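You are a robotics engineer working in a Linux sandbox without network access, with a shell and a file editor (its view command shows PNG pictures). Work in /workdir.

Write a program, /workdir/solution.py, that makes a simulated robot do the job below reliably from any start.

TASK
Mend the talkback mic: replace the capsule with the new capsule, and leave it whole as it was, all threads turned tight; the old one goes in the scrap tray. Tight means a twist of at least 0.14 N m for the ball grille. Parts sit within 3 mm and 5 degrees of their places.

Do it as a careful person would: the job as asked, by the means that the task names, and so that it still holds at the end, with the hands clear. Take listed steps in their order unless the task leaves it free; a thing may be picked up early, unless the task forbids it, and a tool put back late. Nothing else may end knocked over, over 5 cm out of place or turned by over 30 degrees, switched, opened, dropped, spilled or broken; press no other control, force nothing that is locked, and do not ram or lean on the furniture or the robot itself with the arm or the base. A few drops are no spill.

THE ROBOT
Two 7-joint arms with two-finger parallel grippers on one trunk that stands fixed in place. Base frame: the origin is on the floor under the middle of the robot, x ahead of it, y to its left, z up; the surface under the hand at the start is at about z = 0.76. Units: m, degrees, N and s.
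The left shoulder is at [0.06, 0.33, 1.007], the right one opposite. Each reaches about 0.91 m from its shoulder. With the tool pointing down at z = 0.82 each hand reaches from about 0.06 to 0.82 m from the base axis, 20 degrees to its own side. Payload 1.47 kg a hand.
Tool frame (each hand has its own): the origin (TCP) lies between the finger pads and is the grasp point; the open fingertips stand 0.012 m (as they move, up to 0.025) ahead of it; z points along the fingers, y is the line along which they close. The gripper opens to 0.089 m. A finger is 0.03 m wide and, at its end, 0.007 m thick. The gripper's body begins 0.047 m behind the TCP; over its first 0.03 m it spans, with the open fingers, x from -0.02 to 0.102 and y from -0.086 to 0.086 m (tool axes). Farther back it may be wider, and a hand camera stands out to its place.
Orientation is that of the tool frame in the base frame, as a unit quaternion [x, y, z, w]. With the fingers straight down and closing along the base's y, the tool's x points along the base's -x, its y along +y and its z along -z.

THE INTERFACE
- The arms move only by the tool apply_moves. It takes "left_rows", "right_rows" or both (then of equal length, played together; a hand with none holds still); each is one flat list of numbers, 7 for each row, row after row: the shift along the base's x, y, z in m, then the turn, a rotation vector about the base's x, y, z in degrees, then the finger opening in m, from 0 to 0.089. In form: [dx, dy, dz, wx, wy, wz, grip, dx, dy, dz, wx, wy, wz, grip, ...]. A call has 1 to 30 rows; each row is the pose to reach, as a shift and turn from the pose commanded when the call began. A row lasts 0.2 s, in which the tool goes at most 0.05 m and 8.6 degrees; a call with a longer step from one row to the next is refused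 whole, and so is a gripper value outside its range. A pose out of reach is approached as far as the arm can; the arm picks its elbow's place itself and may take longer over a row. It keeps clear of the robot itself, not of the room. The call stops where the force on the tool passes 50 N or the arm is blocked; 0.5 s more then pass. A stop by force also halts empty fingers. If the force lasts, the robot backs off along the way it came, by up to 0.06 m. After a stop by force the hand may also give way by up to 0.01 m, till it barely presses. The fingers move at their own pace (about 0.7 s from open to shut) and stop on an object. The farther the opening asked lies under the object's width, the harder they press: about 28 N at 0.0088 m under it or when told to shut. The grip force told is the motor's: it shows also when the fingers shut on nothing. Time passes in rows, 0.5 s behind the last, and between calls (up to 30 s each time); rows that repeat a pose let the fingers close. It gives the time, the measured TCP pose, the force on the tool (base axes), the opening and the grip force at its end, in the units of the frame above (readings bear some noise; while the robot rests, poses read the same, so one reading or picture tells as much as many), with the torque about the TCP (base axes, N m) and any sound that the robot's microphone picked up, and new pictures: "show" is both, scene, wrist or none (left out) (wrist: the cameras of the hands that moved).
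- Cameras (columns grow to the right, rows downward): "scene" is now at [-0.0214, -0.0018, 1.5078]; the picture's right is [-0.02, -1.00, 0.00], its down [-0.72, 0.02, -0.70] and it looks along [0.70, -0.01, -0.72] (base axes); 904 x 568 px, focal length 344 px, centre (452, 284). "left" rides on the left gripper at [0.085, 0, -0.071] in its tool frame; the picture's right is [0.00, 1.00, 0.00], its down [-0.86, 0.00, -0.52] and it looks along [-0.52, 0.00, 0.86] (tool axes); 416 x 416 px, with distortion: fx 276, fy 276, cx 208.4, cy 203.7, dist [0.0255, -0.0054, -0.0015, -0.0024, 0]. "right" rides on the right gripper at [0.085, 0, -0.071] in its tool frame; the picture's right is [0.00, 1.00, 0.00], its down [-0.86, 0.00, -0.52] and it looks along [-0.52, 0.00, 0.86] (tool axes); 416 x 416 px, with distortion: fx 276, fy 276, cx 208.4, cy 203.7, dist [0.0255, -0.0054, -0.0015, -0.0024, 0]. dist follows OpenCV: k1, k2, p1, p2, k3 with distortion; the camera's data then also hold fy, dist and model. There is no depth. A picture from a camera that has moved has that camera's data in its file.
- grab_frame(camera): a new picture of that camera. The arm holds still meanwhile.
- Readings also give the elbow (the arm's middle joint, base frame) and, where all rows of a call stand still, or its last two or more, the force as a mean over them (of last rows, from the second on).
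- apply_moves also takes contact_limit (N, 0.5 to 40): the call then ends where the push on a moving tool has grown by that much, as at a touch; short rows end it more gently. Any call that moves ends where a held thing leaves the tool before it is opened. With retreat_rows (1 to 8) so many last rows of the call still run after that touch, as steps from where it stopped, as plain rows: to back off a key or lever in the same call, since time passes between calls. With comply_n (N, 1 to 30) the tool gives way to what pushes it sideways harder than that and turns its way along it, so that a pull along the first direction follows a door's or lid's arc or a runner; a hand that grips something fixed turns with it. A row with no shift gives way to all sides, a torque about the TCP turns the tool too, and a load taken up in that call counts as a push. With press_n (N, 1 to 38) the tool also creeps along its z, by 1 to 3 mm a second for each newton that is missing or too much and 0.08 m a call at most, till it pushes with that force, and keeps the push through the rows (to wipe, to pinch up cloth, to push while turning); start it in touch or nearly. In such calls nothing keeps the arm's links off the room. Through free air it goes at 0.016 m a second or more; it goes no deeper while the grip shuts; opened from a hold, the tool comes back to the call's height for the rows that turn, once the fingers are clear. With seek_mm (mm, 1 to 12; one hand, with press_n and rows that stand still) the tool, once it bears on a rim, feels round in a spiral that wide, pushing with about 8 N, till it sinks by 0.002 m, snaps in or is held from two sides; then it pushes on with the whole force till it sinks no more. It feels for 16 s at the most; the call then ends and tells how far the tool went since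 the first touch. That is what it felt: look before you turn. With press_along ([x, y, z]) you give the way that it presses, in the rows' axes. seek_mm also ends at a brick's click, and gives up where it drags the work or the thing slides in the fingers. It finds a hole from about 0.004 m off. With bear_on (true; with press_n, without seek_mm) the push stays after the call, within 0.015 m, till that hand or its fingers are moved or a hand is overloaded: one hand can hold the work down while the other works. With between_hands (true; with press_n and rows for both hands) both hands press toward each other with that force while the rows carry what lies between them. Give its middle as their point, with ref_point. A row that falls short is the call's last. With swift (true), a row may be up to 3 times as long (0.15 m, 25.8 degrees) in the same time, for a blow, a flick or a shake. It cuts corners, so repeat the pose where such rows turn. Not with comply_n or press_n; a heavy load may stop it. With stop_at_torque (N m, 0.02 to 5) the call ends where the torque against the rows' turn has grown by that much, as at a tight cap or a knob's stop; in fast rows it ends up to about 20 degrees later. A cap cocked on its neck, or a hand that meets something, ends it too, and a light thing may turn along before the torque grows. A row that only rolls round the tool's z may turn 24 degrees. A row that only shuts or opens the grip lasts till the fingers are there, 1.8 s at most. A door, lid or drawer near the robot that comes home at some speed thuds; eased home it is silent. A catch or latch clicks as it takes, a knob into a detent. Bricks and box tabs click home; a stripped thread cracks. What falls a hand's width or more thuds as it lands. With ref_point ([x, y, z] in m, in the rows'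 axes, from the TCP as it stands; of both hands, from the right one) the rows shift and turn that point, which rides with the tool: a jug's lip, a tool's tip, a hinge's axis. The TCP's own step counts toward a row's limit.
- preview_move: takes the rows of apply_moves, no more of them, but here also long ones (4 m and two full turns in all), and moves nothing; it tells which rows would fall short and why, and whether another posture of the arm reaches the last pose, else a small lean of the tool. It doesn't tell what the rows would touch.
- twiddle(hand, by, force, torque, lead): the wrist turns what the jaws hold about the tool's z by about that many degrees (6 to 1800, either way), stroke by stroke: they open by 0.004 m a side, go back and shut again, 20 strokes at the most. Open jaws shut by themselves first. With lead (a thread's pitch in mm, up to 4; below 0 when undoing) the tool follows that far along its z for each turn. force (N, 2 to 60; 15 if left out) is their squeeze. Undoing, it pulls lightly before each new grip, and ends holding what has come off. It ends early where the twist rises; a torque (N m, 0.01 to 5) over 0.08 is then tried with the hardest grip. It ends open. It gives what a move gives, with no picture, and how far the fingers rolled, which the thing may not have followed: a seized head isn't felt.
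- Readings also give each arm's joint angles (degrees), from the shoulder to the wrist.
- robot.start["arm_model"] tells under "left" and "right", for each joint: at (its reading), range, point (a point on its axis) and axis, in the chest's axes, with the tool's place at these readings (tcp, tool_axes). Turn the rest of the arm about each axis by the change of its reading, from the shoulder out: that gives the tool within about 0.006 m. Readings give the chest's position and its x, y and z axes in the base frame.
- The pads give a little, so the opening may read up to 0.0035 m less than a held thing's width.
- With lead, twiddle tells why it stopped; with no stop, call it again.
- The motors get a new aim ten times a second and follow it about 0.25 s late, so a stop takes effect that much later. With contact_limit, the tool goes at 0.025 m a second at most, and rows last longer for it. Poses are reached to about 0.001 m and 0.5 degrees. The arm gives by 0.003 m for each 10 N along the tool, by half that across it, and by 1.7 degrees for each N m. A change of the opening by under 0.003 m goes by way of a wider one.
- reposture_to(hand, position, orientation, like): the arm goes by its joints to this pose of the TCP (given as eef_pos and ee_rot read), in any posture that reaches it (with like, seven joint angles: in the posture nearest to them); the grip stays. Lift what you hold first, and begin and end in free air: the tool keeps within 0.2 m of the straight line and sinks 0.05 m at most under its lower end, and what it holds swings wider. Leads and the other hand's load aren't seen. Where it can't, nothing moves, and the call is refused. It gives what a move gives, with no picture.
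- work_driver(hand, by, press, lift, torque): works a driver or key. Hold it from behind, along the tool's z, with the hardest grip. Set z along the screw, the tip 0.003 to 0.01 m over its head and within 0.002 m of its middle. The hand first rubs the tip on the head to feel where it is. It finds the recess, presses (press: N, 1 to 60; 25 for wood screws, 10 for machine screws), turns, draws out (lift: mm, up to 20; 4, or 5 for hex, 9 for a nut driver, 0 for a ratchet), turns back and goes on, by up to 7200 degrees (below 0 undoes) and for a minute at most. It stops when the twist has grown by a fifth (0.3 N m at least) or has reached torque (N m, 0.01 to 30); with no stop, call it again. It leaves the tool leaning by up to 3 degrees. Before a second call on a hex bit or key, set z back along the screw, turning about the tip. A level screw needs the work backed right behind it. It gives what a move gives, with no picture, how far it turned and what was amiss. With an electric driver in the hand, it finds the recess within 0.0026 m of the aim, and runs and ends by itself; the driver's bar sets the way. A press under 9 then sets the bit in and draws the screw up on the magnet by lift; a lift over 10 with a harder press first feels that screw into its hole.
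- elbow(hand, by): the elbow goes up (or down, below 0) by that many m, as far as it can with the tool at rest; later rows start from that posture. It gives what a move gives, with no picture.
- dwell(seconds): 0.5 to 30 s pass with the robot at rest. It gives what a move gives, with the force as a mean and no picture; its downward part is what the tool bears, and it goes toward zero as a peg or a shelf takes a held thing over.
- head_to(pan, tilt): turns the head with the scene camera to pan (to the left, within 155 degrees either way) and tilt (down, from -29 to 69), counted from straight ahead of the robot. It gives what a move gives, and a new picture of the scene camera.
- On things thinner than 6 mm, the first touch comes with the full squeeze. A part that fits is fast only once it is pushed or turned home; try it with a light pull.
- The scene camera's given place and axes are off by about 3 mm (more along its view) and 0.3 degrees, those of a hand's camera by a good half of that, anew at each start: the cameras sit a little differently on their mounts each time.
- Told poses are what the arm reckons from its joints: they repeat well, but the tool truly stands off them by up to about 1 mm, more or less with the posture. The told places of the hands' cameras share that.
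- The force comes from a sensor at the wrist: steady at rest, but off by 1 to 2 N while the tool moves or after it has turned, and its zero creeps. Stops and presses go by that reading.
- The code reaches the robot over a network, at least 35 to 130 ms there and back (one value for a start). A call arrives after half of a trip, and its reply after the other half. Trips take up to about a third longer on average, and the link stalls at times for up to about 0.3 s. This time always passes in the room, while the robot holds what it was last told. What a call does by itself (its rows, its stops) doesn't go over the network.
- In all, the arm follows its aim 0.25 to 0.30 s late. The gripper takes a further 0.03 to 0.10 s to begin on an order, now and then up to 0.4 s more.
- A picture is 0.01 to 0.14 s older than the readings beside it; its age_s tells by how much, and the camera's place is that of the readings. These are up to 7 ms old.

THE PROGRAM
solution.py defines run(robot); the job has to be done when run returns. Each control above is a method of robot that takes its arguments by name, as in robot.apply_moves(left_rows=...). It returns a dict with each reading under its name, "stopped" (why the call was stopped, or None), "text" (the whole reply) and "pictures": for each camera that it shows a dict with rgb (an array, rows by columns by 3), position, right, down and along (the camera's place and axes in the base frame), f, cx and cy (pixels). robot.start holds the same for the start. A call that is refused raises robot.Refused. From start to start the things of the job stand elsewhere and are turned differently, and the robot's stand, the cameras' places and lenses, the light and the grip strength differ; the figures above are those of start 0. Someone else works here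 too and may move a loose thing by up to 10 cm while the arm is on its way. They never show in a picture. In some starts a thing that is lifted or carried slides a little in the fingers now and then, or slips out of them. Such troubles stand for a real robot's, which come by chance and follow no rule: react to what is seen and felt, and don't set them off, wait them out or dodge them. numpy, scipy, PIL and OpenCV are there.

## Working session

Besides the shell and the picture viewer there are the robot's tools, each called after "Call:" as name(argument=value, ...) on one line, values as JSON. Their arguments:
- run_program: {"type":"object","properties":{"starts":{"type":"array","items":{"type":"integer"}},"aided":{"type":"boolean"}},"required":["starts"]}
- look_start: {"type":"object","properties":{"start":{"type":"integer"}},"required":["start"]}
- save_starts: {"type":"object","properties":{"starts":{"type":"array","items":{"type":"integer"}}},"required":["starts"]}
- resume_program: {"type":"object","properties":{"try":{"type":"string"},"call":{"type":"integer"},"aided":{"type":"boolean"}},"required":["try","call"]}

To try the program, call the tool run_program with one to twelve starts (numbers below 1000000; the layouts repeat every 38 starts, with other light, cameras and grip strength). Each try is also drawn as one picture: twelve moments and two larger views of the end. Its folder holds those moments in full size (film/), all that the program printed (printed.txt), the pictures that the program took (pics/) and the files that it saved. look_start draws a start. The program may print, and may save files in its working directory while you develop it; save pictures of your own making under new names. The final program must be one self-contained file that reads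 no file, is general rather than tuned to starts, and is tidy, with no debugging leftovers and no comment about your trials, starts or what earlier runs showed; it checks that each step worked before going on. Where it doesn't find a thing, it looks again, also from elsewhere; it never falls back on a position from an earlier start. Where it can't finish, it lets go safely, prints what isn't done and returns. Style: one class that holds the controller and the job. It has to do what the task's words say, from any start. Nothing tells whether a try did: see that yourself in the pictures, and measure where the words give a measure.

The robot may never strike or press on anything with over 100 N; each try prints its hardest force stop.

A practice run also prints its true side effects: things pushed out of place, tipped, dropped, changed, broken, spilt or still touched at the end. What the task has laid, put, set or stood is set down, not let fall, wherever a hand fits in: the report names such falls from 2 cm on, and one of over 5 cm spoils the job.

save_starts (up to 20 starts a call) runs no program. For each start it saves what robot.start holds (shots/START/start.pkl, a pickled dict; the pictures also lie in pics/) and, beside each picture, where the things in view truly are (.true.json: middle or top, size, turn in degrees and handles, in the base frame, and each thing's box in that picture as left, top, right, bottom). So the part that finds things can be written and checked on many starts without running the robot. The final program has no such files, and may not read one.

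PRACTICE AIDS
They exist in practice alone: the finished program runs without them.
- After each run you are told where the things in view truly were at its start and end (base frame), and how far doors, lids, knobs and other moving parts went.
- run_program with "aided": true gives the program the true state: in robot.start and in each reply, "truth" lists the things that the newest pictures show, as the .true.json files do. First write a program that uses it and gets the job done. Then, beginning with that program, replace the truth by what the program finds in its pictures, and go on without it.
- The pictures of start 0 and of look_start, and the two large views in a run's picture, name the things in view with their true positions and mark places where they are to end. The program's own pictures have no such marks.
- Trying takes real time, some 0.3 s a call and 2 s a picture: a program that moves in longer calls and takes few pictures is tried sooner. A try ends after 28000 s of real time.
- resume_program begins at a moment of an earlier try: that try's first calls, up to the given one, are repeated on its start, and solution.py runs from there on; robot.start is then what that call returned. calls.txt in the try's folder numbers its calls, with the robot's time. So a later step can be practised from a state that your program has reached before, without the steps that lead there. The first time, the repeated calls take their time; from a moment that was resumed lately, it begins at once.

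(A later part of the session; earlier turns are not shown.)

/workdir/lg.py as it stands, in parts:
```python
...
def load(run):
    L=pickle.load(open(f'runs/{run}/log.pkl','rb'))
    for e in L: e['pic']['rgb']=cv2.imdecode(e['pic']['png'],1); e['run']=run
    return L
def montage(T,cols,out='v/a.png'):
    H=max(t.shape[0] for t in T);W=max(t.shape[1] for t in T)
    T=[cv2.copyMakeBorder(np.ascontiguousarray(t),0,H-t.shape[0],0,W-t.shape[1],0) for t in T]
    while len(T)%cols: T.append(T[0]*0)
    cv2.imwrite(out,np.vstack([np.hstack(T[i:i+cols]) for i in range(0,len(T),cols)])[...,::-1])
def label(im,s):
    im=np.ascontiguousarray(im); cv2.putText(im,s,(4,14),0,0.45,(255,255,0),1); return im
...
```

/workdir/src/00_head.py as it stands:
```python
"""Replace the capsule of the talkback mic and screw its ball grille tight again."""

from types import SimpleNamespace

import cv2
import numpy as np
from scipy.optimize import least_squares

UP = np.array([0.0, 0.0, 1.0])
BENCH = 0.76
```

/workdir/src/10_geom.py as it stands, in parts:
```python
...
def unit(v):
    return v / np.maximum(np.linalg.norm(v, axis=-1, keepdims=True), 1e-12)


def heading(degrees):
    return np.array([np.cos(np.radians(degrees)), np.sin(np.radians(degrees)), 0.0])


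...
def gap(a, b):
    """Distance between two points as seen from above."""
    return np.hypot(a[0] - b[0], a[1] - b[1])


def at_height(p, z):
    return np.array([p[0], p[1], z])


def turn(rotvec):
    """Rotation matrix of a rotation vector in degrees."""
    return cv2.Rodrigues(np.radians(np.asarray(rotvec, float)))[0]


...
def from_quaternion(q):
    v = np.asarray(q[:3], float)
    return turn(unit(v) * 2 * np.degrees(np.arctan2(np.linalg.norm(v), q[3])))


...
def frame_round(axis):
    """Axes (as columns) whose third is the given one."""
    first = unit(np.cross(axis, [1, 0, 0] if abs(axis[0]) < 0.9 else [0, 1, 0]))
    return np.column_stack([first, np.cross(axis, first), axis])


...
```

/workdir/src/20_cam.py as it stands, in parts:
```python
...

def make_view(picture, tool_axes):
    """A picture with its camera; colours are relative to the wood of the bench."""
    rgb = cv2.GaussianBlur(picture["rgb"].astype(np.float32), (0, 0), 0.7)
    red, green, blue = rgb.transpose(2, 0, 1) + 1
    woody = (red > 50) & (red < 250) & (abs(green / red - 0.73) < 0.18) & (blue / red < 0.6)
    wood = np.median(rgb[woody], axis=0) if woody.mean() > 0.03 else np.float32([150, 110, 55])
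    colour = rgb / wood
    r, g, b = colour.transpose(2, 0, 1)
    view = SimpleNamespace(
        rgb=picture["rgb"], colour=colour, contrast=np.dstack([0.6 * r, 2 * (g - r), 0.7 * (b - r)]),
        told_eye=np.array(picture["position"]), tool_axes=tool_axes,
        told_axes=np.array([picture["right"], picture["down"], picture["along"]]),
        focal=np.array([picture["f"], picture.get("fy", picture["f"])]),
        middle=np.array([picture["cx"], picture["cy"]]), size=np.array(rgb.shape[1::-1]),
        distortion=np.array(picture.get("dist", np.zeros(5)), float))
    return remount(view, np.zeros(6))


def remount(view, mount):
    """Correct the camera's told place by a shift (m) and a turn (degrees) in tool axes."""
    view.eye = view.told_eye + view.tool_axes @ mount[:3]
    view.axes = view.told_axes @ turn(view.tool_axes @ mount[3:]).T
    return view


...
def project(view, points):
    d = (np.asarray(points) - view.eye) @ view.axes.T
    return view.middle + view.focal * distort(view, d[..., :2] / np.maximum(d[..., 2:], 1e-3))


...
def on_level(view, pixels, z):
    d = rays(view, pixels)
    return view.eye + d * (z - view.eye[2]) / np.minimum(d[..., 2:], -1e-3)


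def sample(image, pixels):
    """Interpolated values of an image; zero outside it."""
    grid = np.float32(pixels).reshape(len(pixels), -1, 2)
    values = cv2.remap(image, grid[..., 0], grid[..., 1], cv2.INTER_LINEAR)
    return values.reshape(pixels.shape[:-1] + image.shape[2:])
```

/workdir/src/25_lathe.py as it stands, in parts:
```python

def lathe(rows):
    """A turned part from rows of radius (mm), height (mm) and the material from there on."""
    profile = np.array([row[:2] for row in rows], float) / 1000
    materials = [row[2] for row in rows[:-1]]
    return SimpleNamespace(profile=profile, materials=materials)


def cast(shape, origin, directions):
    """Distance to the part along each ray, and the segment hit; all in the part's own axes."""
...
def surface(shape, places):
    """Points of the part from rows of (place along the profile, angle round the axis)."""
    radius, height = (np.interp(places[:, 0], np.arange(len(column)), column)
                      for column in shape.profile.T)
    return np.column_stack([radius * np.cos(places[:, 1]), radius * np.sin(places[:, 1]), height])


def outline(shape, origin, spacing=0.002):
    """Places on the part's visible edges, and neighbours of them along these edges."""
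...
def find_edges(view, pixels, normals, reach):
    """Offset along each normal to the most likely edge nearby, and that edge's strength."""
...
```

View /workdir/v/a.png

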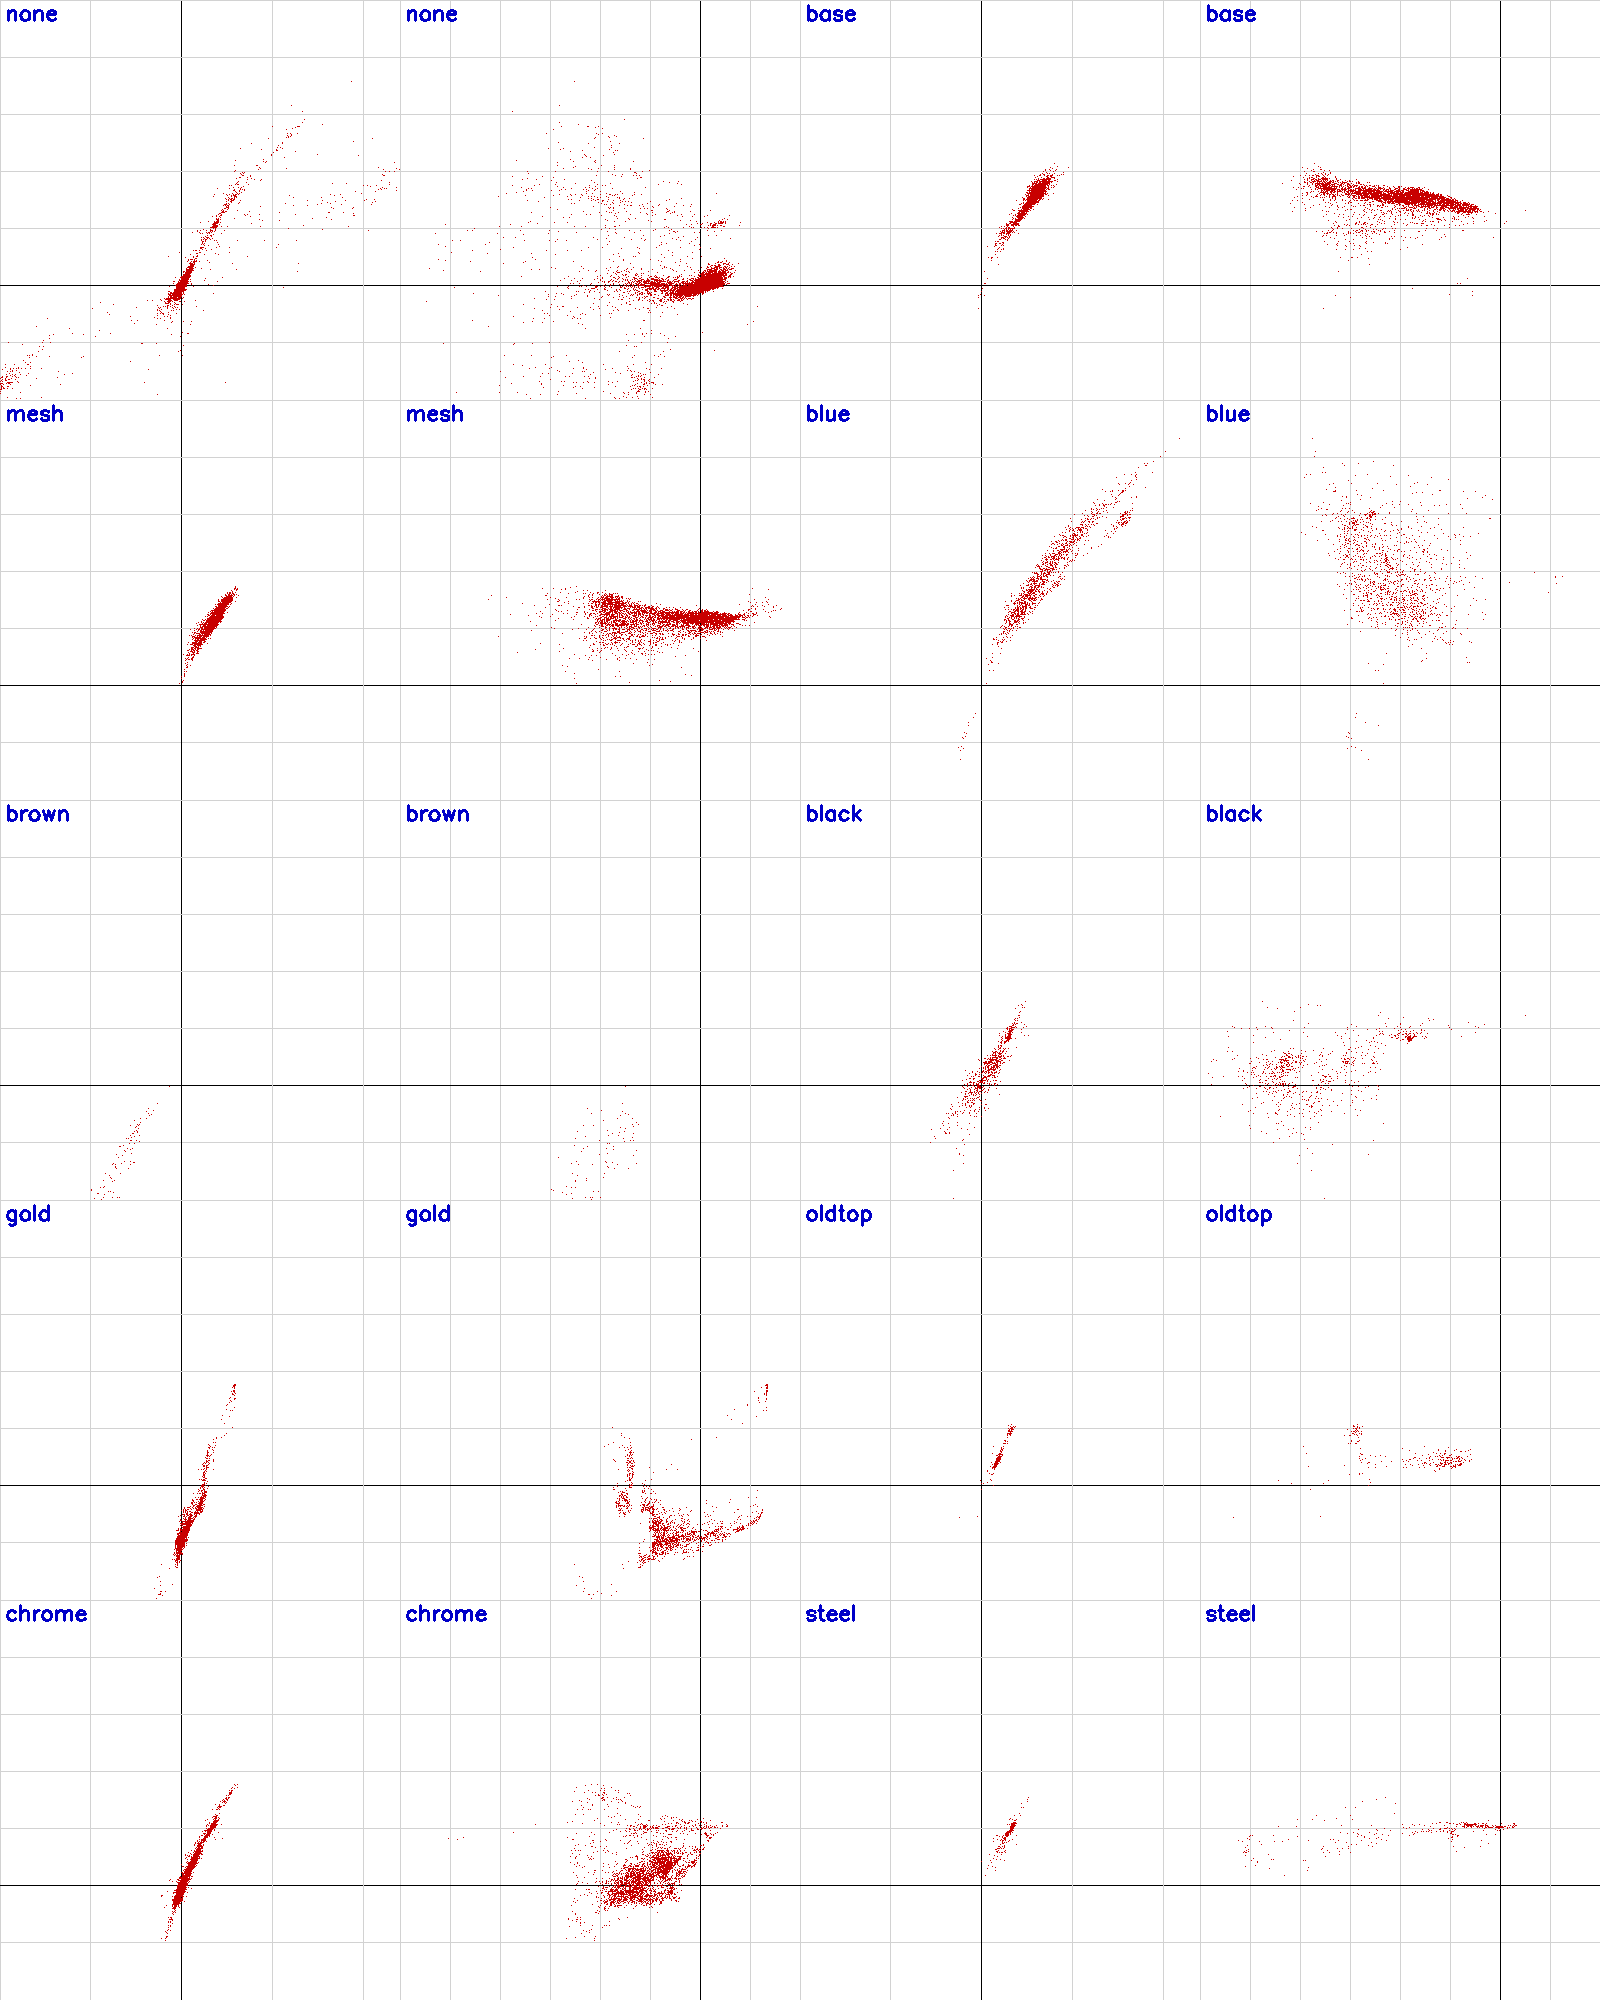

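```bash
cd /workdir && cat > src/15_hand.py <<'EOF'

def fingertip(opening):
    """How far the fingertips stand ahead of the TCP."""
    return np.interp(opening, [0.026, 0.052, 0.07, 0.089], [0.0245, 0.022, 0.018, 0.012])


def finger_boxes(opening):
    """Boxes (low and high corner, tool axes) round the fingers and their links."""
    half, tip = opening / 2, fingertip(opening)
    one_side = np.array([[[-0.015, half, tip - 0.02], [0.015, half + 0.008, tip]],
                         [[-0.015, half, tip - 0.04], [0.015, half + 0.014, tip - 0.02]],
                         [[-0.018, half, -0.047], [0.018, half + 0.03, tip - 0.04]]])
    return [*one_side, *(one_side * [1, -1, 1])]


def fill_box(box, spacing):
    ticks = [np.linspace(a, b, int(abs(b - a) / spacing) + 2) for a, b in zip(*box)]
    return np.stack(np.meshgrid(*ticks), axis=-1).reshape(-1, 3)

EOF
cat > src/22_colour.py <<'EOF'

def between(x, a, b, c=1e3, d=2e3):
    """1 from b to c, fading to 0 at a and at d."""
    return np.clip(np.minimum((x - a) / (b - a), (d - x) / (d - c)), 0, 1)


def material_maps(colour):
    """How well each pixel suits each material, from 0 to 1."""
    r, g, b = np.log(colour + 0.02).transpose(2, 0, 1)
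    green, blue, light = g - r, b - r, (r + g) / 2
    not_green = between(0.5 * blue - green, -0.25, -0.1)
    return {
        "wood": between(green, -0.2, -0.1, 0.12, 0.2) * between(blue, -0.45, -0.3, 0.22, 0.38)
        * between(light, -1.9, -1.4),
        "slate": between(blue, 0.35, 0.6, 1.05, 1.3) * between(-light, 0.1, 0.5) * not_green,
        "mesh": between(blue, 0.25, 0.45, 0.8, 0.95) * between(light, -1.5, -1.1) * not_green,
        "blue": between(blue, 0.2, 0.8) * not_green * between(light, -2.4, -1.9),
        "brown": between(green, -0.75, -0.55, -0.2, -0.08) * between(-light, 0.2, 0.6),
        "black": between(-light, 0.7, 1.2) * between(-blue, -1.2, -0.8),
        "gold": between(green, -0.25, -0.12) * between(light, -1.6, -1.1)
        * np.maximum(between(-blue, -0.6, -0.1), between(light, 0.1, 0.4)),
        "grey": between(green, -0.1, 0.0, 0.3, 0.4) * between(blue, -0.1, 0.15, 0.8, 1.0),
        "red": between(-green, 0.45, 0.7),
    }

EOF
cat > src/30_parts.py <<'EOF'

def capsule_rows(side, top):
    return [(0, -15.5, "brass"), (5.5, -15.5, "brass"), (5.5, -6, "black"), (13, -6, "black"),
            (13, 0.9, side), (13, 14.5, side), (12, 15.5, side), (10.1, 15.5, top), (0, 15.5, None)]


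def raised(rows, by):
    return [(radius, height + by, material) for radius, height, material in rows]


STAND = [(0, 0, "slate"), (50.6, 0, "slate"), (50.6, 10.5, "slate"), (49.1, 13.9, "slate"),
         (8.4, 25.3, "chrome"), (8.4, 37.2, "slate"), (17.8, 52.2, "slate"), (20.1, 84.6, "chrome")]
NECK = [(20.1, 86.7, "chrome"), (16, 86.7, "chrome"), (16, 96, "chrome")]
SOCKET = [(6.5, 96, "black"), (6.5, 87, "black"), (0, 87, None)]
COLLAR = [(0, 22, "black"), (17.8, 5, "black"), (17.8, -14, "chrome"), (17.8, -26, "rim"),
          (20.1, -26, "chrome")]
BALL = [(20.1, -14.1, "mesh"), (26, -3.1, "chrome"), (26.3, -3.1, "chrome"), (26.3, 5.1, "mesh")] + [
    (25.6 * np.cos(a), 0.6 + 25.6 * np.sin(a), "mesh") for a in np.radians(np.linspace(20, 90, 7))]
OLD, NEW = capsule_rows("brown", "grey"), capsule_rows("blue", "gold")

PARTS = {"grille": lathe(COLLAR + BALL, "mesh"), "old": lathe(OLD, "brown"), "new": lathe(NEW, "blue")}
SEAT = {"grille": 0.114, "old": 0.1025, "new": 0.1025}
MIC_WITH = {"grille": lathe(STAND + raised(BALL, 114), "slate"),
            "old": lathe(STAND + NECK + raised(OLD[3:], 102.5), "slate"),
            "new": lathe(STAND + NECK + raised(NEW[3:], 102.5), "slate"),
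            None: lathe(STAND + NECK + SOCKET, "slate")}
TRAY = np.array([0.11, 0.09, 0.024])

EOF
python - <<'EOF'
s=open('/workdir/src/25_lathe.py').read()
s=s.replace('''def lathe(rows):''','''def lathe(rows, colour):''').replace('''    materials = [row[2] for row in rows[:-1]]
    return SimpleNamespace(profile=profile, materials=materials)''','''    middle = (profile[:, 1].min() + profile[:, 1].max()) / 2
    return SimpleNamespace(profile=profile, materials=[row[2] for row in rows[:-1]], colour=colour,
                           middle=middle, radius=np.linalg.norm(profile - [0, middle], axis=1).max())''')
open('/workdir/src/25_lathe.py','w').write(s)
s=open('/workdir/src/20_cam.py').read()
s=s.replace('''def make_view(picture, tool_axes):''','''def make_view(picture, tool_axes=np.eye(3)):''').replace('''rgb=picture["rgb"], colour=colour, contrast=''','''rgb=picture["rgb"], colour=colour, materials=material_maps(colour), clear=np.ones_like(r),
        contrast=''')
s+='''
def hide(view, points):
    """Mark what lies behind the convex body round these points as unseen."""
    hull = cv2.convexHull(np.int32(np.clip(project(view, points), -2000, 2000)))
    cv2.fillConvexPoly(view.clear, hull, 0)
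    cv2.polylines(view.clear, [hull], True, 0, 7)

'''
open('/workdir/src/20_cam.py','w').write(s)
EOF
cat > src/35_find.py <<'EOF'

# ---------------------------------------------------------------- finding things

def resting_poses(shape):
    """(height, axis) of each way in which a thing can rest on the bench."""
    if shape.colour == "slate":
        return [(BENCH, UP)]
    poses = [(BENCH - shape.profile[:, 1].min(), UP), (BENCH + shape.profile[:, 1].max(), -UP)]
    if shape.colour != "mesh":
        poses += [(BENCH + shape.profile[:, 0].max(), heading(a)) for a in range(0, 360, 30)]
    return poses


def match(view, shape, centre, axis, slack=0.0):
    """How well the picture's colours suit the thing (0 to 1), and where within slack they do best."""
    middle, cell = centre + shape.middle * axis, shape.radius / 14
    across = frame_round(unit(middle - view.eye))
    margin = int(slack / cell)
    ticks = cell * np.arange(-18 - margin, 19 + margin)
    patch = middle + ticks[:, None, None] * across[:, 0] + ticks[:, None] * across[:, 1]
    own, inner = frame_round(axis), patch[margin:margin + 37, margin:margin + 37].reshape(-1, 3)
    depth, segment = cast(shape, (view.eye - centre) @ own, unit(inner - view.eye) @ own)
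    inside = np.isfinite(depth).reshape(37, 37)
    drawn = np.where(inside, np.array(shape.materials)[segment].reshape(37, 37), "")
    near, far = (cv2.dilate(np.uint8(inside), np.ones((k, k))) for k in (3, 7))
    pixels = project(view, patch)
    clear = sample(view.clear, pixels)

    def suits(material, region):
        region = np.float32(region)
        seen = cv2.matchTemplate(clear, region, cv2.TM_CCORR)
        good = cv2.matchTemplate(clear * sample(view.materials[material], pixels), region, cv2.TM_CCORR)
        return good / np.maximum(seen, 1), seen

    fits, seen = np.array([suits(m, drawn == m) for m in set(shape.materials) & set(view.materials)]
                          ).transpose(1, 0, 2, 3)
    weights = np.sqrt(np.maximum(seen, 0))
    score = (fits * weights).sum(axis=0) / np.maximum(weights.sum(axis=0), 1)
    score *= 1 - 0.7 * suits(shape.colour, far - near)[0]
    score *= between(suits(shape.colour, inside)[1] / inside.sum(), 0.3, 0.6)
    i, j = np.unravel_index(score.argmax(), score.shape)
    shift = cell * (across[:, 0] * (i - margin) + across[:, 1] * (j - margin))
    return float(score[i, j]), shift


def slide_level(view, centre, shift):
    """The point at the centre's height that the camera sees where it sees centre + shift."""
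    sight = centre + shift - view.eye
    return view.eye + sight * (centre[2] - view.eye[2]) / sight[2]


def fit(views, shape, centre, axis, spread, reach=0.004, calibrate=False):
    """Fit the thing's outline to the edges in the views.

    The columns of spread (3 by 3, m) are the centre's likely errors; its size times 30 rad/m
    isn't used for the axis, see tilt.
    """
EOF
cat > t1.py <<'EOF'
import pickle,lg
exec(''.join(open('src/'+f).read() for f in('00_head.py','10_geom.py','15_hand.py','20_cam.py','22_colour.py','25_lathe.py','30_parts.py')))
T=[]
for f in ['004_start8/a','009_start8/a','008_start8/b','008_start8/c','009_start8/f','008_start8/h']:
    d=pickle.load(open(f'runs/{f}.pkl','rb')); st=d['state']; R=from_quaternion(st['right_ee_rot']); v=make_view(d['pic'],R); remount(v,np.array([0,1.15e-3,6.3e-3,0.07,-0.15,0.41]))
    for b in finger_boxes(st['right_width']): hide(v,st['right_eef_pos']+fill_box(b,1)@R.T)
    im=np.clip(v.rgb*2.,0,255).astype(np.uint8); c,_=cv2.findContours(np.uint8(v.clear),cv2.RETR_LIST,cv2.CHAIN_APPROX_NONE); cv2.drawContours(im,c,-1,(0,255,0),1); T.append(lg.label(im,str(st['right_width'])))
for r in('016_start36','016_start0'):
    e=lg.load(r)[7];st=e['state']; R=from_quaternion(st['right_ee_rot']); v=make_view(e['pic'],R)
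    for b in finger_boxes(st['right_width']): hide(v,st['right_eef_pos']+fill_box(b,1)@R.T)
    im=np.clip(v.rgb*2.,0,255).astype(np.uint8); c,_=cv2.findContours(np.uint8(v.clear),cv2.RETR_LIST,cv2.CHAIN_APPROX_NONE); cv2.drawContours(im,c,-1,(0,255,0),1); T.append(im)
lg.montage(T,4)
EOF
python t1.py
```

```text
(no output)
```

View /workdir/v/a.png

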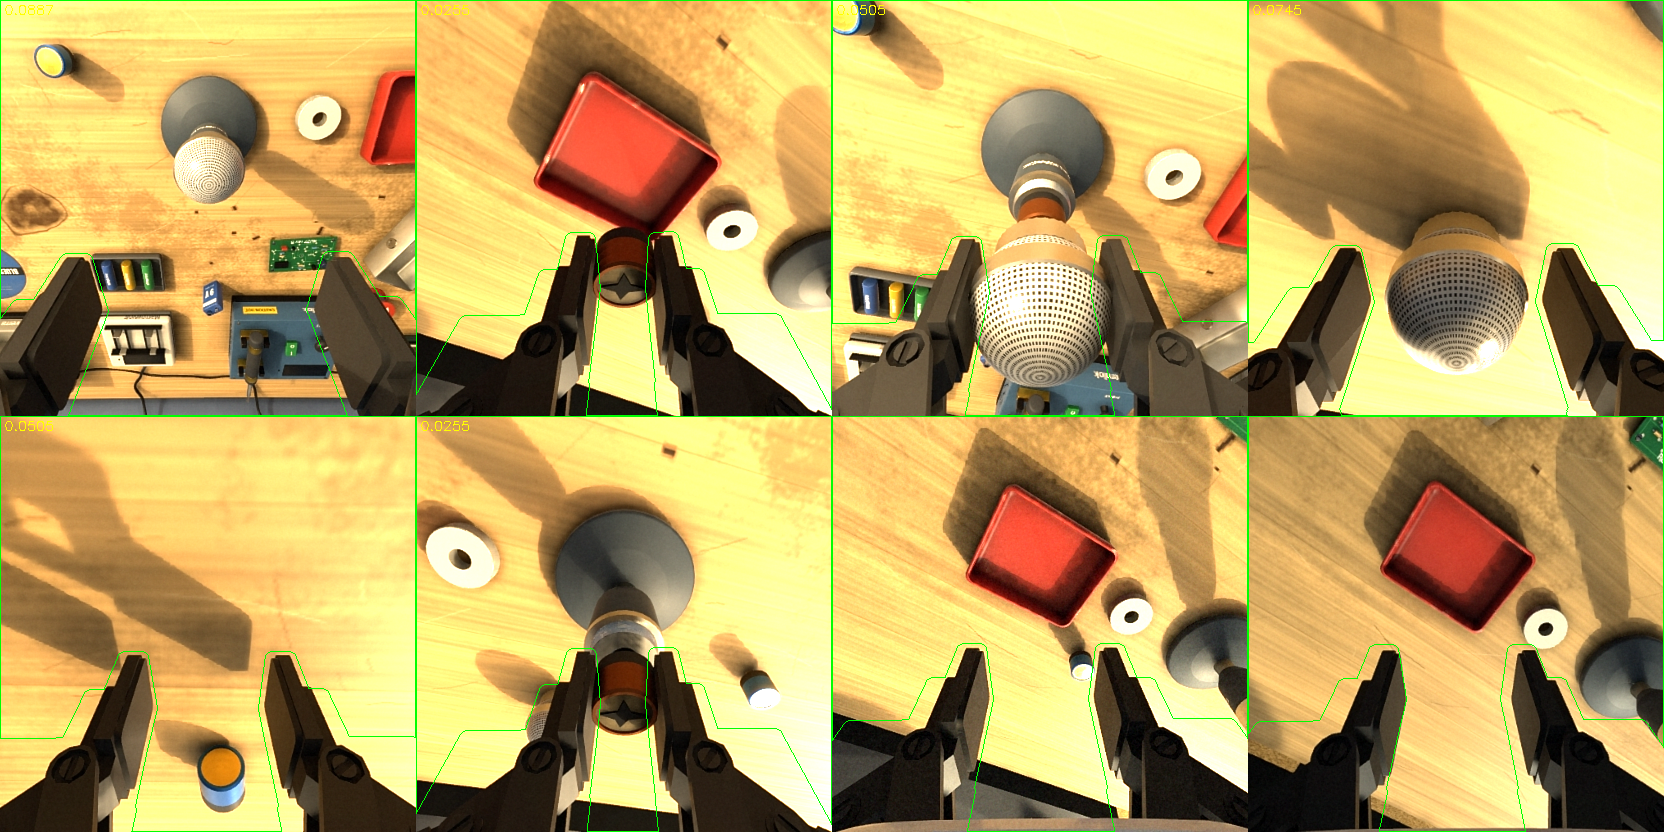

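```bash
cd /workdir && cat > src/35_find.py <<'EOF'

# ---------------------------------------------------------------- finding things

def lying_at(centre, axis=UP, score=0.0):
    return SimpleNamespace(centre=np.array(centre, float), axis=np.array(axis, float), score=score)


def resting_poses(shape):
    """(height, axis) of each way in which a thing can rest on the bench."""
    radii, heights = shape.profile.T
    poses = [(BENCH - heights.min(), UP)]
    if shape.colour != "slate":
        poses += [(BENCH + heights.max(), -UP)]
    if shape.colour in ("blue", "brown"):
        poses += [(BENCH + radii.max(), heading(a)) for a in range(0, 360, 30)]
    return poses


def match(view, shape, thing, slack=0.0):
    """How well the colours suit the thing (0 to 1), at the best shift across the view up to slack."""
    middle, cell = thing.centre + shape.middle * thing.axis, shape.radius / 14
    across = frame_round(unit(middle - view.eye))
    margin = int(slack / cell)
    ticks = cell * np.arange(-18 - margin, 19 + margin)
    patch = middle + ticks[:, None, None] * across[:, 0] + ticks[:, None] * across[:, 1]
    own, inner = frame_round(thing.axis), patch[margin:margin + 37, margin:margin + 37].reshape(-1, 3)
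    depth, segment = cast(shape, (view.eye - thing.centre) @ own, unit(inner - view.eye) @ own)
    inside = np.isfinite(depth).reshape(37, 37)
    drawn = np.where(inside, np.array(shape.materials)[segment].reshape(37, 37), "")
    near, far = (cv2.dilate(np.uint8(inside), np.ones((k, k))) for k in (3, 7))
    pixels = project(view, patch)
    clear = sample(view.clear, pixels)

    def suits(material, region):
        seen, good = (cv2.matchTemplate(clear * weight, np.float32(region), cv2.TM_CCORR)
                      for weight in (1, sample(view.materials[material], pixels)))
        return good / np.maximum(seen, 1), np.maximum(seen, 0)

    known = set(shape.materials) & set(view.materials)
    shares, seen = np.swapaxes([suits(m, drawn == m) for m in known], 0, 1)
    score = (shares * np.sqrt(seen)).sum(axis=0) / np.maximum(np.sqrt(seen).sum(axis=0), 1)
    score *= 1 - 0.7 * suits(shape.colour, far - near)[0]
    score *= between(suits(shape.colour, inside)[1] / max(inside.sum(), 1), 0.3, 0.6)
    i, j = np.unravel_index(score.argmax(), score.shape)
    return float(score[i, j]), cell * (across[:, 0] * (i - margin) + across[:, 1] * (j - margin))


def fit(views, shape, thing, shifts, tilts, axes=np.eye(3), mount=None, reach=0.004):
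    """Fit the thing's outline to the edges in the views, and score the result.

    shifts (m) and tilts (degrees) are the likely errors of its pose along and about the axes.
    If a camera mount is given, that is fitted too and the result holds it.
    """
    def posed(x):
        if mount is not None:
            for view in views:
                remount(view, mount + x[6:] * MOUNT_ERROR)
        return (thing.centre + axes @ (x[:3] * shifts),
                turn(axes @ (x[3:6] * tilts)) @ frame_round(thing.axis))

    def misses(x):
        centre, own = posed(x)
        return np.concatenate([((project(view, centre + points @ own.T) - edges) * normals).sum(axis=1)
                               for view, (points, edges, normals) in zip(views, found)])

    x = np.zeros(6 if mount is None else 12)
    for narrowing in (1, 0.7, 0.5, 0.3, 0.2, 0):
        centre, own = posed(x)
        found, weights, widths, count = [], [], [], 0
        for view in views:
            points, beside = (surface(shape, p) for p in outline(shape, (view.eye - centre) @ own))
            pixels = project(view, centre + points @ own.T)
            normals = unit(project(view, centre + beside @ own.T) - pixels)[:, ::-1] * [1, -1]
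            width = 2 + narrowing * reach * view.focal[0] / np.linalg.norm(centre - view.eye)
            offsets, strength = find_edges(view, pixels, normals, round(width))
            clear = sample(view.clear, pixels) > 0.99
            keep = clear & (strength > 0.025)
            found.append((points[keep], (pixels + offsets[:, None] * normals)[keep], normals[keep]))
            weights += [min(1, 40 / max(keep.sum(), 1)) / 0.5 ** 2] * keep.sum()
            widths += [width / 4] * keep.sum()
            count += clear.sum()
        if len(weights) < 12:
            return lying_at(thing.centre, thing.axis)
        miss = misses(x)
        slopes = np.column_stack([misses(x + 0.01 * e) - miss for e in np.eye(len(x))]) / 0.01
        step = np.zeros_like(x)
        for _ in range(4):
            weighted = slopes.T * (weights / (1 + ((miss + slopes @ step) / widths) ** 2))
            step = -np.linalg.solve(weighted @ slopes + np.eye(len(x)), weighted @ miss + x)
        x += step
    centre, own = posed(x)
    result = lying_at(centre, own[:, 2])
    result.edges = (abs(misses(x)) < 1.2).sum() / count
    result.colours = np.mean([match(view, shape, result)[0] for view in views])
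    result.score = result.edges * result.colours
    if mount is not None:
        result.mount = mount + x[6:] * MOUNT_ERROR
    return result


def fit_resting(views, shape, thing):
    """Fit a thing that stands or lies on the bench, in the tray or in the holder."""
    rise = 0.0003 if shape.colour == "slate" else 0.002
    tilts = [0, 0, 0] if shape.colour == "slate" else [1, 1, 20]
    return fit(views, shape, thing, [0.01, 0.01, rise], tilts)


def seeds(view, shape, around, within):
    """Points near the bench, round a place, where the picture has a patch of the thing's colour."""
    cell = shape.radius / 6
    ticks = np.arange(-within - 10 * cell, within + 10 * cell, cell)
    level = BENCH + min(shape.radius, 0.026) * (0.4 if shape.colour == "slate" else 1)
    grid = np.stack(np.broadcast_arrays(around[0] + ticks[:, None], around[1] + ticks, level), axis=-1)
    share = sample(view.materials[shape.colour] * view.clear, project(view, grid))
    blobs = cv2.GaussianBlur(share, (0, 0), 3) - cv2.GaussianBlur(share, (0, 0), 7)
    peaks = (blobs == cv2.dilate(blobs, np.ones((7, 7)))) & (blobs > 0.04)
    peaks &= np.hypot(ticks[:, None], ticks) < within
    return grid[peaks][np.argsort(-blobs[peaks])][:12]


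def spot(view, shape, around, within):
    """The likeliest places of a thing at rest near a point, best first."""
    guesses = []
    for seed in seeds(view, shape, around, within):
        here = []
        for height, axis in resting_poses(shape):
            thing = lying_at(at_height(seed, height), axis)
            for slack in (0.8, 0.25):
                thing.score, shift = match(view, shape, thing, slack * shape.radius)
                sight = thing.centre + shape.middle * axis + shift - view.eye
                thing.centre += shift - sight * shift[2] / sight[2]
            here.append(thing)
        guesses += sorted(here, key=lambda thing: -thing.score)[:3]
    guesses = sorted(guesses, key=lambda thing: -thing.score)[:9]
    fitted = [fit_resting([view], shape, thing) for thing in guesses if thing.score > 0.35]
    return sorted(fitted, key=lambda thing: -thing.score)


def spot_tray(view):
    """The red tray's middle and the bearing of its long side, if the view shows all of it."""
    red = cv2.morphologyEx(np.uint8(view.materials["red"] > 0.5), cv2.MORPH_CLOSE, np.ones((3, 3)))
    whole = cv2.erode(view.clear, np.ones((3, 3)), borderValue=0)
    best = None
    for contour in cv2.findContours(red, cv2.RETR_EXTERNAL, cv2.CHAIN_APPROX_NONE)[0]:
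        pixels = contour[:, 0].astype(float)
        if len(pixels) < 60 or sample(whole, pixels).min() < 0.5:
            continue
        rim = np.float32(on_level(view, pixels, BENCH + TRAY[2] / 2)[:, :2] * 1000)
        middle, sides, yaw = cv2.minAreaRect(rim)
        squareness = cv2.contourArea(cv2.convexHull(rim)) / max(sides[0] * sides[1], 1)
        score = squareness - abs(np.sort(sides)[::-1] - TRAY[:2] * 1000 - 8).sum() / 300
        if score > 0.72 and (best is None or score > best.score):
            best = lying_at([middle[0] / 1000, middle[1] / 1000, BENCH],
                            heading(yaw + 90 * (sides[1] > sides[0])), score)
    return best

EOF
sed -i 's/^BENCH = 0.76/BENCH = 0.76\nMOUNT_ERROR = np.array([0.0015, 0.0015, 0.003, 0.2, 0.2, 0.2])/' src/00_head.py
cat > lib.py <<'EOF'
import pickle,lg,glob,time,sys
exec(''.join(open(f).read() for f in sorted(glob.glob('src/[0-4]*.py'))))
np.set_printoptions(precision=4,suppress=True,linewidth=170)
NAME={'grille':'ball grille','old':'capsule','new':'new capsule','mic':'talkback microphone','tray':'scrap tray'}
def view_of(e,mount=np.zeros(6)):
    c=e.get('camera','right'); st=e['state']
    if c=='scene': return make_view(e['pic'])
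    R=from_quaternion(st[c+'_ee_rot']); v=remount(make_view(e['pic'],R),mount)
    for b in finger_boxes(st[c+'_width']): hide(v,st[c+'_eef_pos']+fill_box(b,1)@R.T)
    return v
def truth(L,k):
    for e in L:
        for t in e['truth'] or []:
            if t['name']==NAME[k] and 'centre' in t: return t
def overlay(v,shape,th,size=300,text=''):
    F=frame_round(th.axis); uv=project(v,th.centre+surface(shape,outline(shape,(v.eye-th.centre)@F)[0])@F.T)
    u0=(uv.min(0)+uv.max(0))/2; sc=0.7*size/np.ptp(uv,axis=0).max(); A=np.array([[sc,0,size/2-sc*u0[0]],[0,sc,size/2-sc*u0[1]]])
    im=cv2.warpAffine(np.clip(v.rgb*1.4,0,255).astype(np.uint8),A,(size,size),flags=cv2.INTER_CUBIC)
    for u in uv@A[:,:2].T+A[:,2]: cv2.circle(im,tuple(np.round(u).astype(int)),1,(0,255,0),-1)
    return lg.label(im,text)
def desc(t,ref=None):
    return f"[{(t.centre-ref)*1000 if ref is not None else t.centre} ax{np.round(t.axis,2)} s{t.score:.2f} e{getattr(t,'edges',0):.2f} c{getattr(t,'colours',0):.2f}]"
EOF
cat > t2.py <<'EOF'
from lib import *
np.set_printoptions(precision=1,suppress=True,linewidth=170)
for st in (0,1,9,11,15,21,27,35,36,37):
    L=lg.load(f'016_start{st}'); m=at_height(truth(L,'grille')['centre'],BENCH); t0=time.time()
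    v=view_of(L[0]); S=spot(v,MIC_WITH['grille'],[0.62,0,0],0.5); tr=spot_tray(v)
    other=[s for s in S if gap(s.centre,m)>0.02]
    print(st,'head',desc(S[0],m),'next',[round(s.score,2) for s in other[:2]],'tray',tr and ((tr.centre-truth(L,'tray')['centre'])[:2]*1000,round(tr.score,2)),round(time.time()-t0,1))
    if len(L)<2: continue
    V=[view_of(e) for e in L[1:]]; t0=time.time()
    r=fit(V[:4],MIC_WITH['grille'],S[0],[.01,.01,.0003],[0,0,0],mount=np.zeros(6),reach=0.008)
    r=fit(V[:4],MIC_WITH['grille'],r,[.01,.01,.0003],[0,0,0],mount=np.zeros(6))
    print('   calib',desc(r,m),r.mount*[1000,1000,1000,10,10,10],round(time.time()-t0,1))
    c=np.array(truth(L,'new')['centre'])
    for v in V:
        remount(v,r.mount); t0=time.time(); S=spot(v,PARTS['new'],m,0.3); good=[s for s in S if gap(s.centre,c)<0.015]; bad=[s for s in S if gap(s.centre,c)>=0.015]
        tr=spot_tray(v)
        print('      ',desc(good[0],c) if good else None,'bad',[round(s.score,2) for s in bad[:2]],'tray',tr and ((tr.centre-truth(L,'tray')['centre'])[:2]*1000,round(tr.score,2)),round(time.time()-t0,1))
EOF
python t2.py
```

```text
0 head [[-2.1  2.  -0. ] ax[0. 0. 1.] s0.48 e0.59 c0.80] next [np.float64(0.18), np.float64(0.09)] tray (array([-2.2,  1.1]), np.float64(0.93)) 0.3
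   calib [[ 0.8 -0.5 -0. ] ax[0. 0. 1.] s0.65 e0.69 c0.95] [ 1.1 -0.9 -0.7 -0.2  0.6  0.2] 0.2
       [[ 0.6 -0.6  1.9] ax[-0. -0.  1.] s0.66 e0.82 c0.81] bad [np.float64(0.13), np.float64(0.11)] tray None 0.8
       [[ 0.4 -0.8  0.6] ax[-0. -0.  1.] s0.50 e0.60 c0.83] bad [np.float64(0.16), np.float64(0.16)] tray (array([1.9, 1.7]), np.float64(0.91)) 1.0
       None bad [np.float64(0.15), np.float64(0.13)] tray None 0.8
       [[ 0.1 -0.7  0.5] ax[-0. -0.  1.] s0.50 e0.60 c0.83] bad [np.float64(0.26), np.float64(0.25)] tray None 1.4
       [[-0.  -0.8  1.1] ax[-0.  0.  1.] s0.54 e0.66 c0.82] bad [np.float64(0.22), np.float64(0.2)] tray None 1.5
       [[ 0.  -0.6 -0. ] ax[0. 0. 1.] s0.52 e0.63 c0.82] bad [np.float64(0.19), np.float64(0.15)] tray None 1.5
       None bad [np.float64(0.14), np.float64(0.13)] tray (array([ 0.7, -0.7]), np.float64(0.96)) 0.3
1 head [[ 5.5 -1.1 -0. ] ax[0. 0. 1.] s0.55 e0.67 c0.82] next [np.float64(0.13)] tray (array([5.8, 2.5]), np.float64(0.93)) 0.1
   calib [[-0.5 -0.7 -0. ] ax[0. 0. 1.] s0.57 e0.61 c0.94] [-0.5 -0.   0.7  0.   1.5  0. ] 0.2
       [[-0.8  0.3 -3.4] ax[0. 0. 1.] s0.32 e0.57 c0.56] bad [np.float64(0.18), np.float64(0.15)] tray None 0.8
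       [[-0.1  0.4 -1.4] ax[-0. -0.  1.] s0.31 e0.54 c0.57] bad [np.float64(0.19), np.float64(0.19)] tray (array([0.3, 1.4]), np.float64(0.9)) 1.0
       [[-1.   0.2 -2.3] ax[0. 0. 1.] s0.41 e0.63 c0.65] bad [np.float64(0.21), np.float64(0.14)] tray None 0.6
       None bad [np.float64(0.33), np.float64(0.29)] tray None 1.4
       None bad [np.float64(0.21), np.float64(0.21)] tray None 1.6
       [[-1.  -0.5 -2.7] ax[-0. -0.  1.] s0.46 e0.76 c0.61] bad [np.float64(0.14), np.float64(0.14)] tray None 0.7
       [[-0.1 -1.3 -2.3] ax[-0. -0.  1.] s0.47 e0.76 c0.62] bad [np.float64(0.15), np.float64(0.14)] tray (array([-0.7, -0.9]), np.float64(0.96)) 0.5Traceback (most recent call last):
  File "/workdir/t2.py", line 7, in <module>
    print(st,'head',desc(S[0],m),'next',[round(s.score,2) for s in other[:2]],'tray',tr and ((tr.centre-truth(L,'tray')['centre'])[:2]*1000,round(tr.score,2)),round(time.time()-t0,1))
                                                                                                        ~~~~~~~~~~~~~~~^^^^^^^^^^
TypeError: 'NoneType' object is not subscriptable
```

```bash
cd /workdir && python - <<'EOF'
s=open('lib.py').read()
s=s.replace('''            if t['name']==NAME[k] and 'centre' in t: return t
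''','''            if t['name']==NAME[k] and 'centre' in t: return t
    import json
    for t in json.load(open(f"shots/{int(L[0]['run'].split('start')[1])%38}/pics/000_scene.true.json"))['things']:
        if t['name']==NAME[k] and 'centre' in t: return t
''')
open('lib.py','w').write(s)
EOF
cat > t2.py <<'EOF'
from lib import *
np.set_printoptions(precision=1,suppress=True,linewidth=170)
T=[]
for st in (0,1,9,11,15,21,27,35,36,37):
    L=lg.load(f'016_start{st}'); m=at_height(truth(L,'grille')['centre'],BENCH); t0=time.time()
    v=view_of(L[0]); S=spot(v,MIC_WITH['grille'],[0.62,0,0],0.5); tr=spot_tray(v)
    other=[s for s in S if gap(s.centre,m)>0.02]
    print(st,'head',desc(S[0],m),'next',['%.2f'%s.score for s in other[:2]],'tray',tr and '%.2f'%tr.score)
    if len(L)<2: continue
    V=[view_of(e) for e in L[1:]]; t0=time.time()
    r=fit(V[:4],MIC_WITH['grille'],S[0],[.01,.01,.0003],[0,0,0],mount=np.zeros(6),reach=0.008)
    r=fit(V[:4],MIC_WITH['grille'],r,[.01,.01,.0003],[0,0,0],mount=np.zeros(6))
    print('   calib',desc(r,m),r.mount*[1000,1000,1000,10,10,10],round(time.time()-t0,1))
    c=np.array(truth(L,'new')['centre']); out=''
    for v in V:
        remount(v,r.mount); t0=time.time(); S=spot(v,PARTS['new'],m,0.3); good=[s for s in S if gap(s.centre,c)<0.015]; bad=[s for s in S if gap(s.centre,c)>=0.015]
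        out+=' | %s / %s'%(good and '%.2f%s'%(good[0].score,'' if good[0].axis[2]>0.9 else '!'),bad and '%.2f'%bad[0].score)
        if bad and bad[0].score>0.24: T.append(overlay(v,PARTS['new'],bad[0],200,'bad %.2f %.2f'%(bad[0].edges,bad[0].colours)))
        if good and good[0].score<0.42: T.append(overlay(v,PARTS['new'],good[0],200,'good %.2f %.2f'%(good[0].edges,good[0].colours)))
    print(out)
lg.montage(T,8)
EOF
python t2.py
```

```text
0 head [[-2.1  2.  -0. ] ax[0. 0. 1.] s0.48 e0.59 c0.80] next ['0.18', '0.09'] tray 0.93
   calib [[ 0.8 -0.5 -0. ] ax[0. 0. 1.] s0.65 e0.69 c0.95] [ 1.1 -0.9 -0.7 -0.2  0.6  0.2] 0.3
 | 0.66 / 0.13 | 0.50 / 0.16 | [] / 0.15 | 0.50 / 0.26 | 0.54 / 0.22 | 0.52 / 0.19 | [] / 0.14
1 head [[ 5.5 -1.1 -0. ] ax[0. 0. 1.] s0.55 e0.67 c0.82] next ['0.13'] tray 0.93
   calib [[-0.5 -0.7 -0. ] ax[0. 0. 1.] s0.57 e0.61 c0.94] [-0.5 -0.   0.7  0.   1.5  0. ] 0.3
 | 0.32 / 0.18 | 0.31 / 0.19 | 0.41 / 0.21 | [] / 0.33 | [] / 0.21 | 0.46 / 0.14 | 0.47 / 0.15
9 head [[-0.2  3.8 -0. ] ax[0. 0. 1.] s0.56 e0.67 c0.83] next ['0.16', '0.14'] tray 0.91
11 head [[ 4.7  2.6 -0. ] ax[0. 0. 1.] s0.52 e0.67 c0.78] next ['0.05', '0.04'] tray 0.91
   calib [[-0.2 -0.5  0. ] ax[0. 0. 1.] s0.60 e0.64 c0.94] [ 0.7  0.5  2.1  1.8  0.4 -0.1] 0.2
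 | 0.17 / 0.09 | 0.43 / 0.13 | [] / 0.12 | 0.53 / 0.27 | 0.50 / 0.25 | 0.58 / 0.31 | 0.55 / 0.09
15 head [[ 4.4 -2.3 -0. ] ax[0. 0. 1.] s0.56 e0.67 c0.83] next ['0.17', '0.13'] tray 0.91
21 head [[17.3  2.9 -0. ] ax[0. 0. 1.] s0.39 e0.52 c0.75] next ['0.14', '0.13'] tray 0.91
27 head [[ 7.3  0.  -0. ] ax[0. 0. 1.] s0.58 e0.70 c0.84] next ['0.18', '0.13'] tray 0.90
   calib [[ 1.2 -0.2  0. ] ax[0. 0. 1.] s0.54 e0.57 c0.94] [ 0.4  0.   1.7  2.1  0.6 -0.1] 0.3
 | [] / 0.12 | 0.41 / 0.15 | [] / 0.11 | 0.37 / 0.32 | 0.33 / 0.23 | 0.68 / 0.28 | [] / 0.11
35 head [[ 5.7 -6.7 -0. ] ax[0. 0. 1.] s0.49 e0.63 c0.77] next ['0.12', '0.07'] tray 0.91
36 head [[-7.2  1.3 -0. ] ax[0. 0. 1.] s0.51 e0.61 c0.84] next [] tray 0.93
   calib [[ 0.6 -0.1 -0.1] ax[0. 0. 1.] s0.63 e0.67 c0.94] [ 1.1 -0.3 -2.6 -1.1 -0.4  0.1] 0.2
 | 0.47 / 0.14 | 0.49 / 0.15 | 0.49 / 0.17 | [] / 0.29 | 0.52 / 0.42 | 0.47 / 0.11 | 0.53 / 0.12
37 head [[ 0.2 -1.8 -0. ] ax[0. 0. 1.] s0.49 e0.63 c0.78] next ['0.10', '0.06'] tray 0.91
   calib [[-0.6  1.6 -0. ] ax[0. 0. 1.] s0.52 e0.55 c0.94] [-1.3 -1.2  1.6 -2.1  0.   0.1] 0.2
 | 0.34 / 0.14 | 0.32 / 0.16 | 0.42 / 0.20 | [] / 0.22 | 0.33 / 0.28 | 0.40 / 0.14 | [] / 0.20
```

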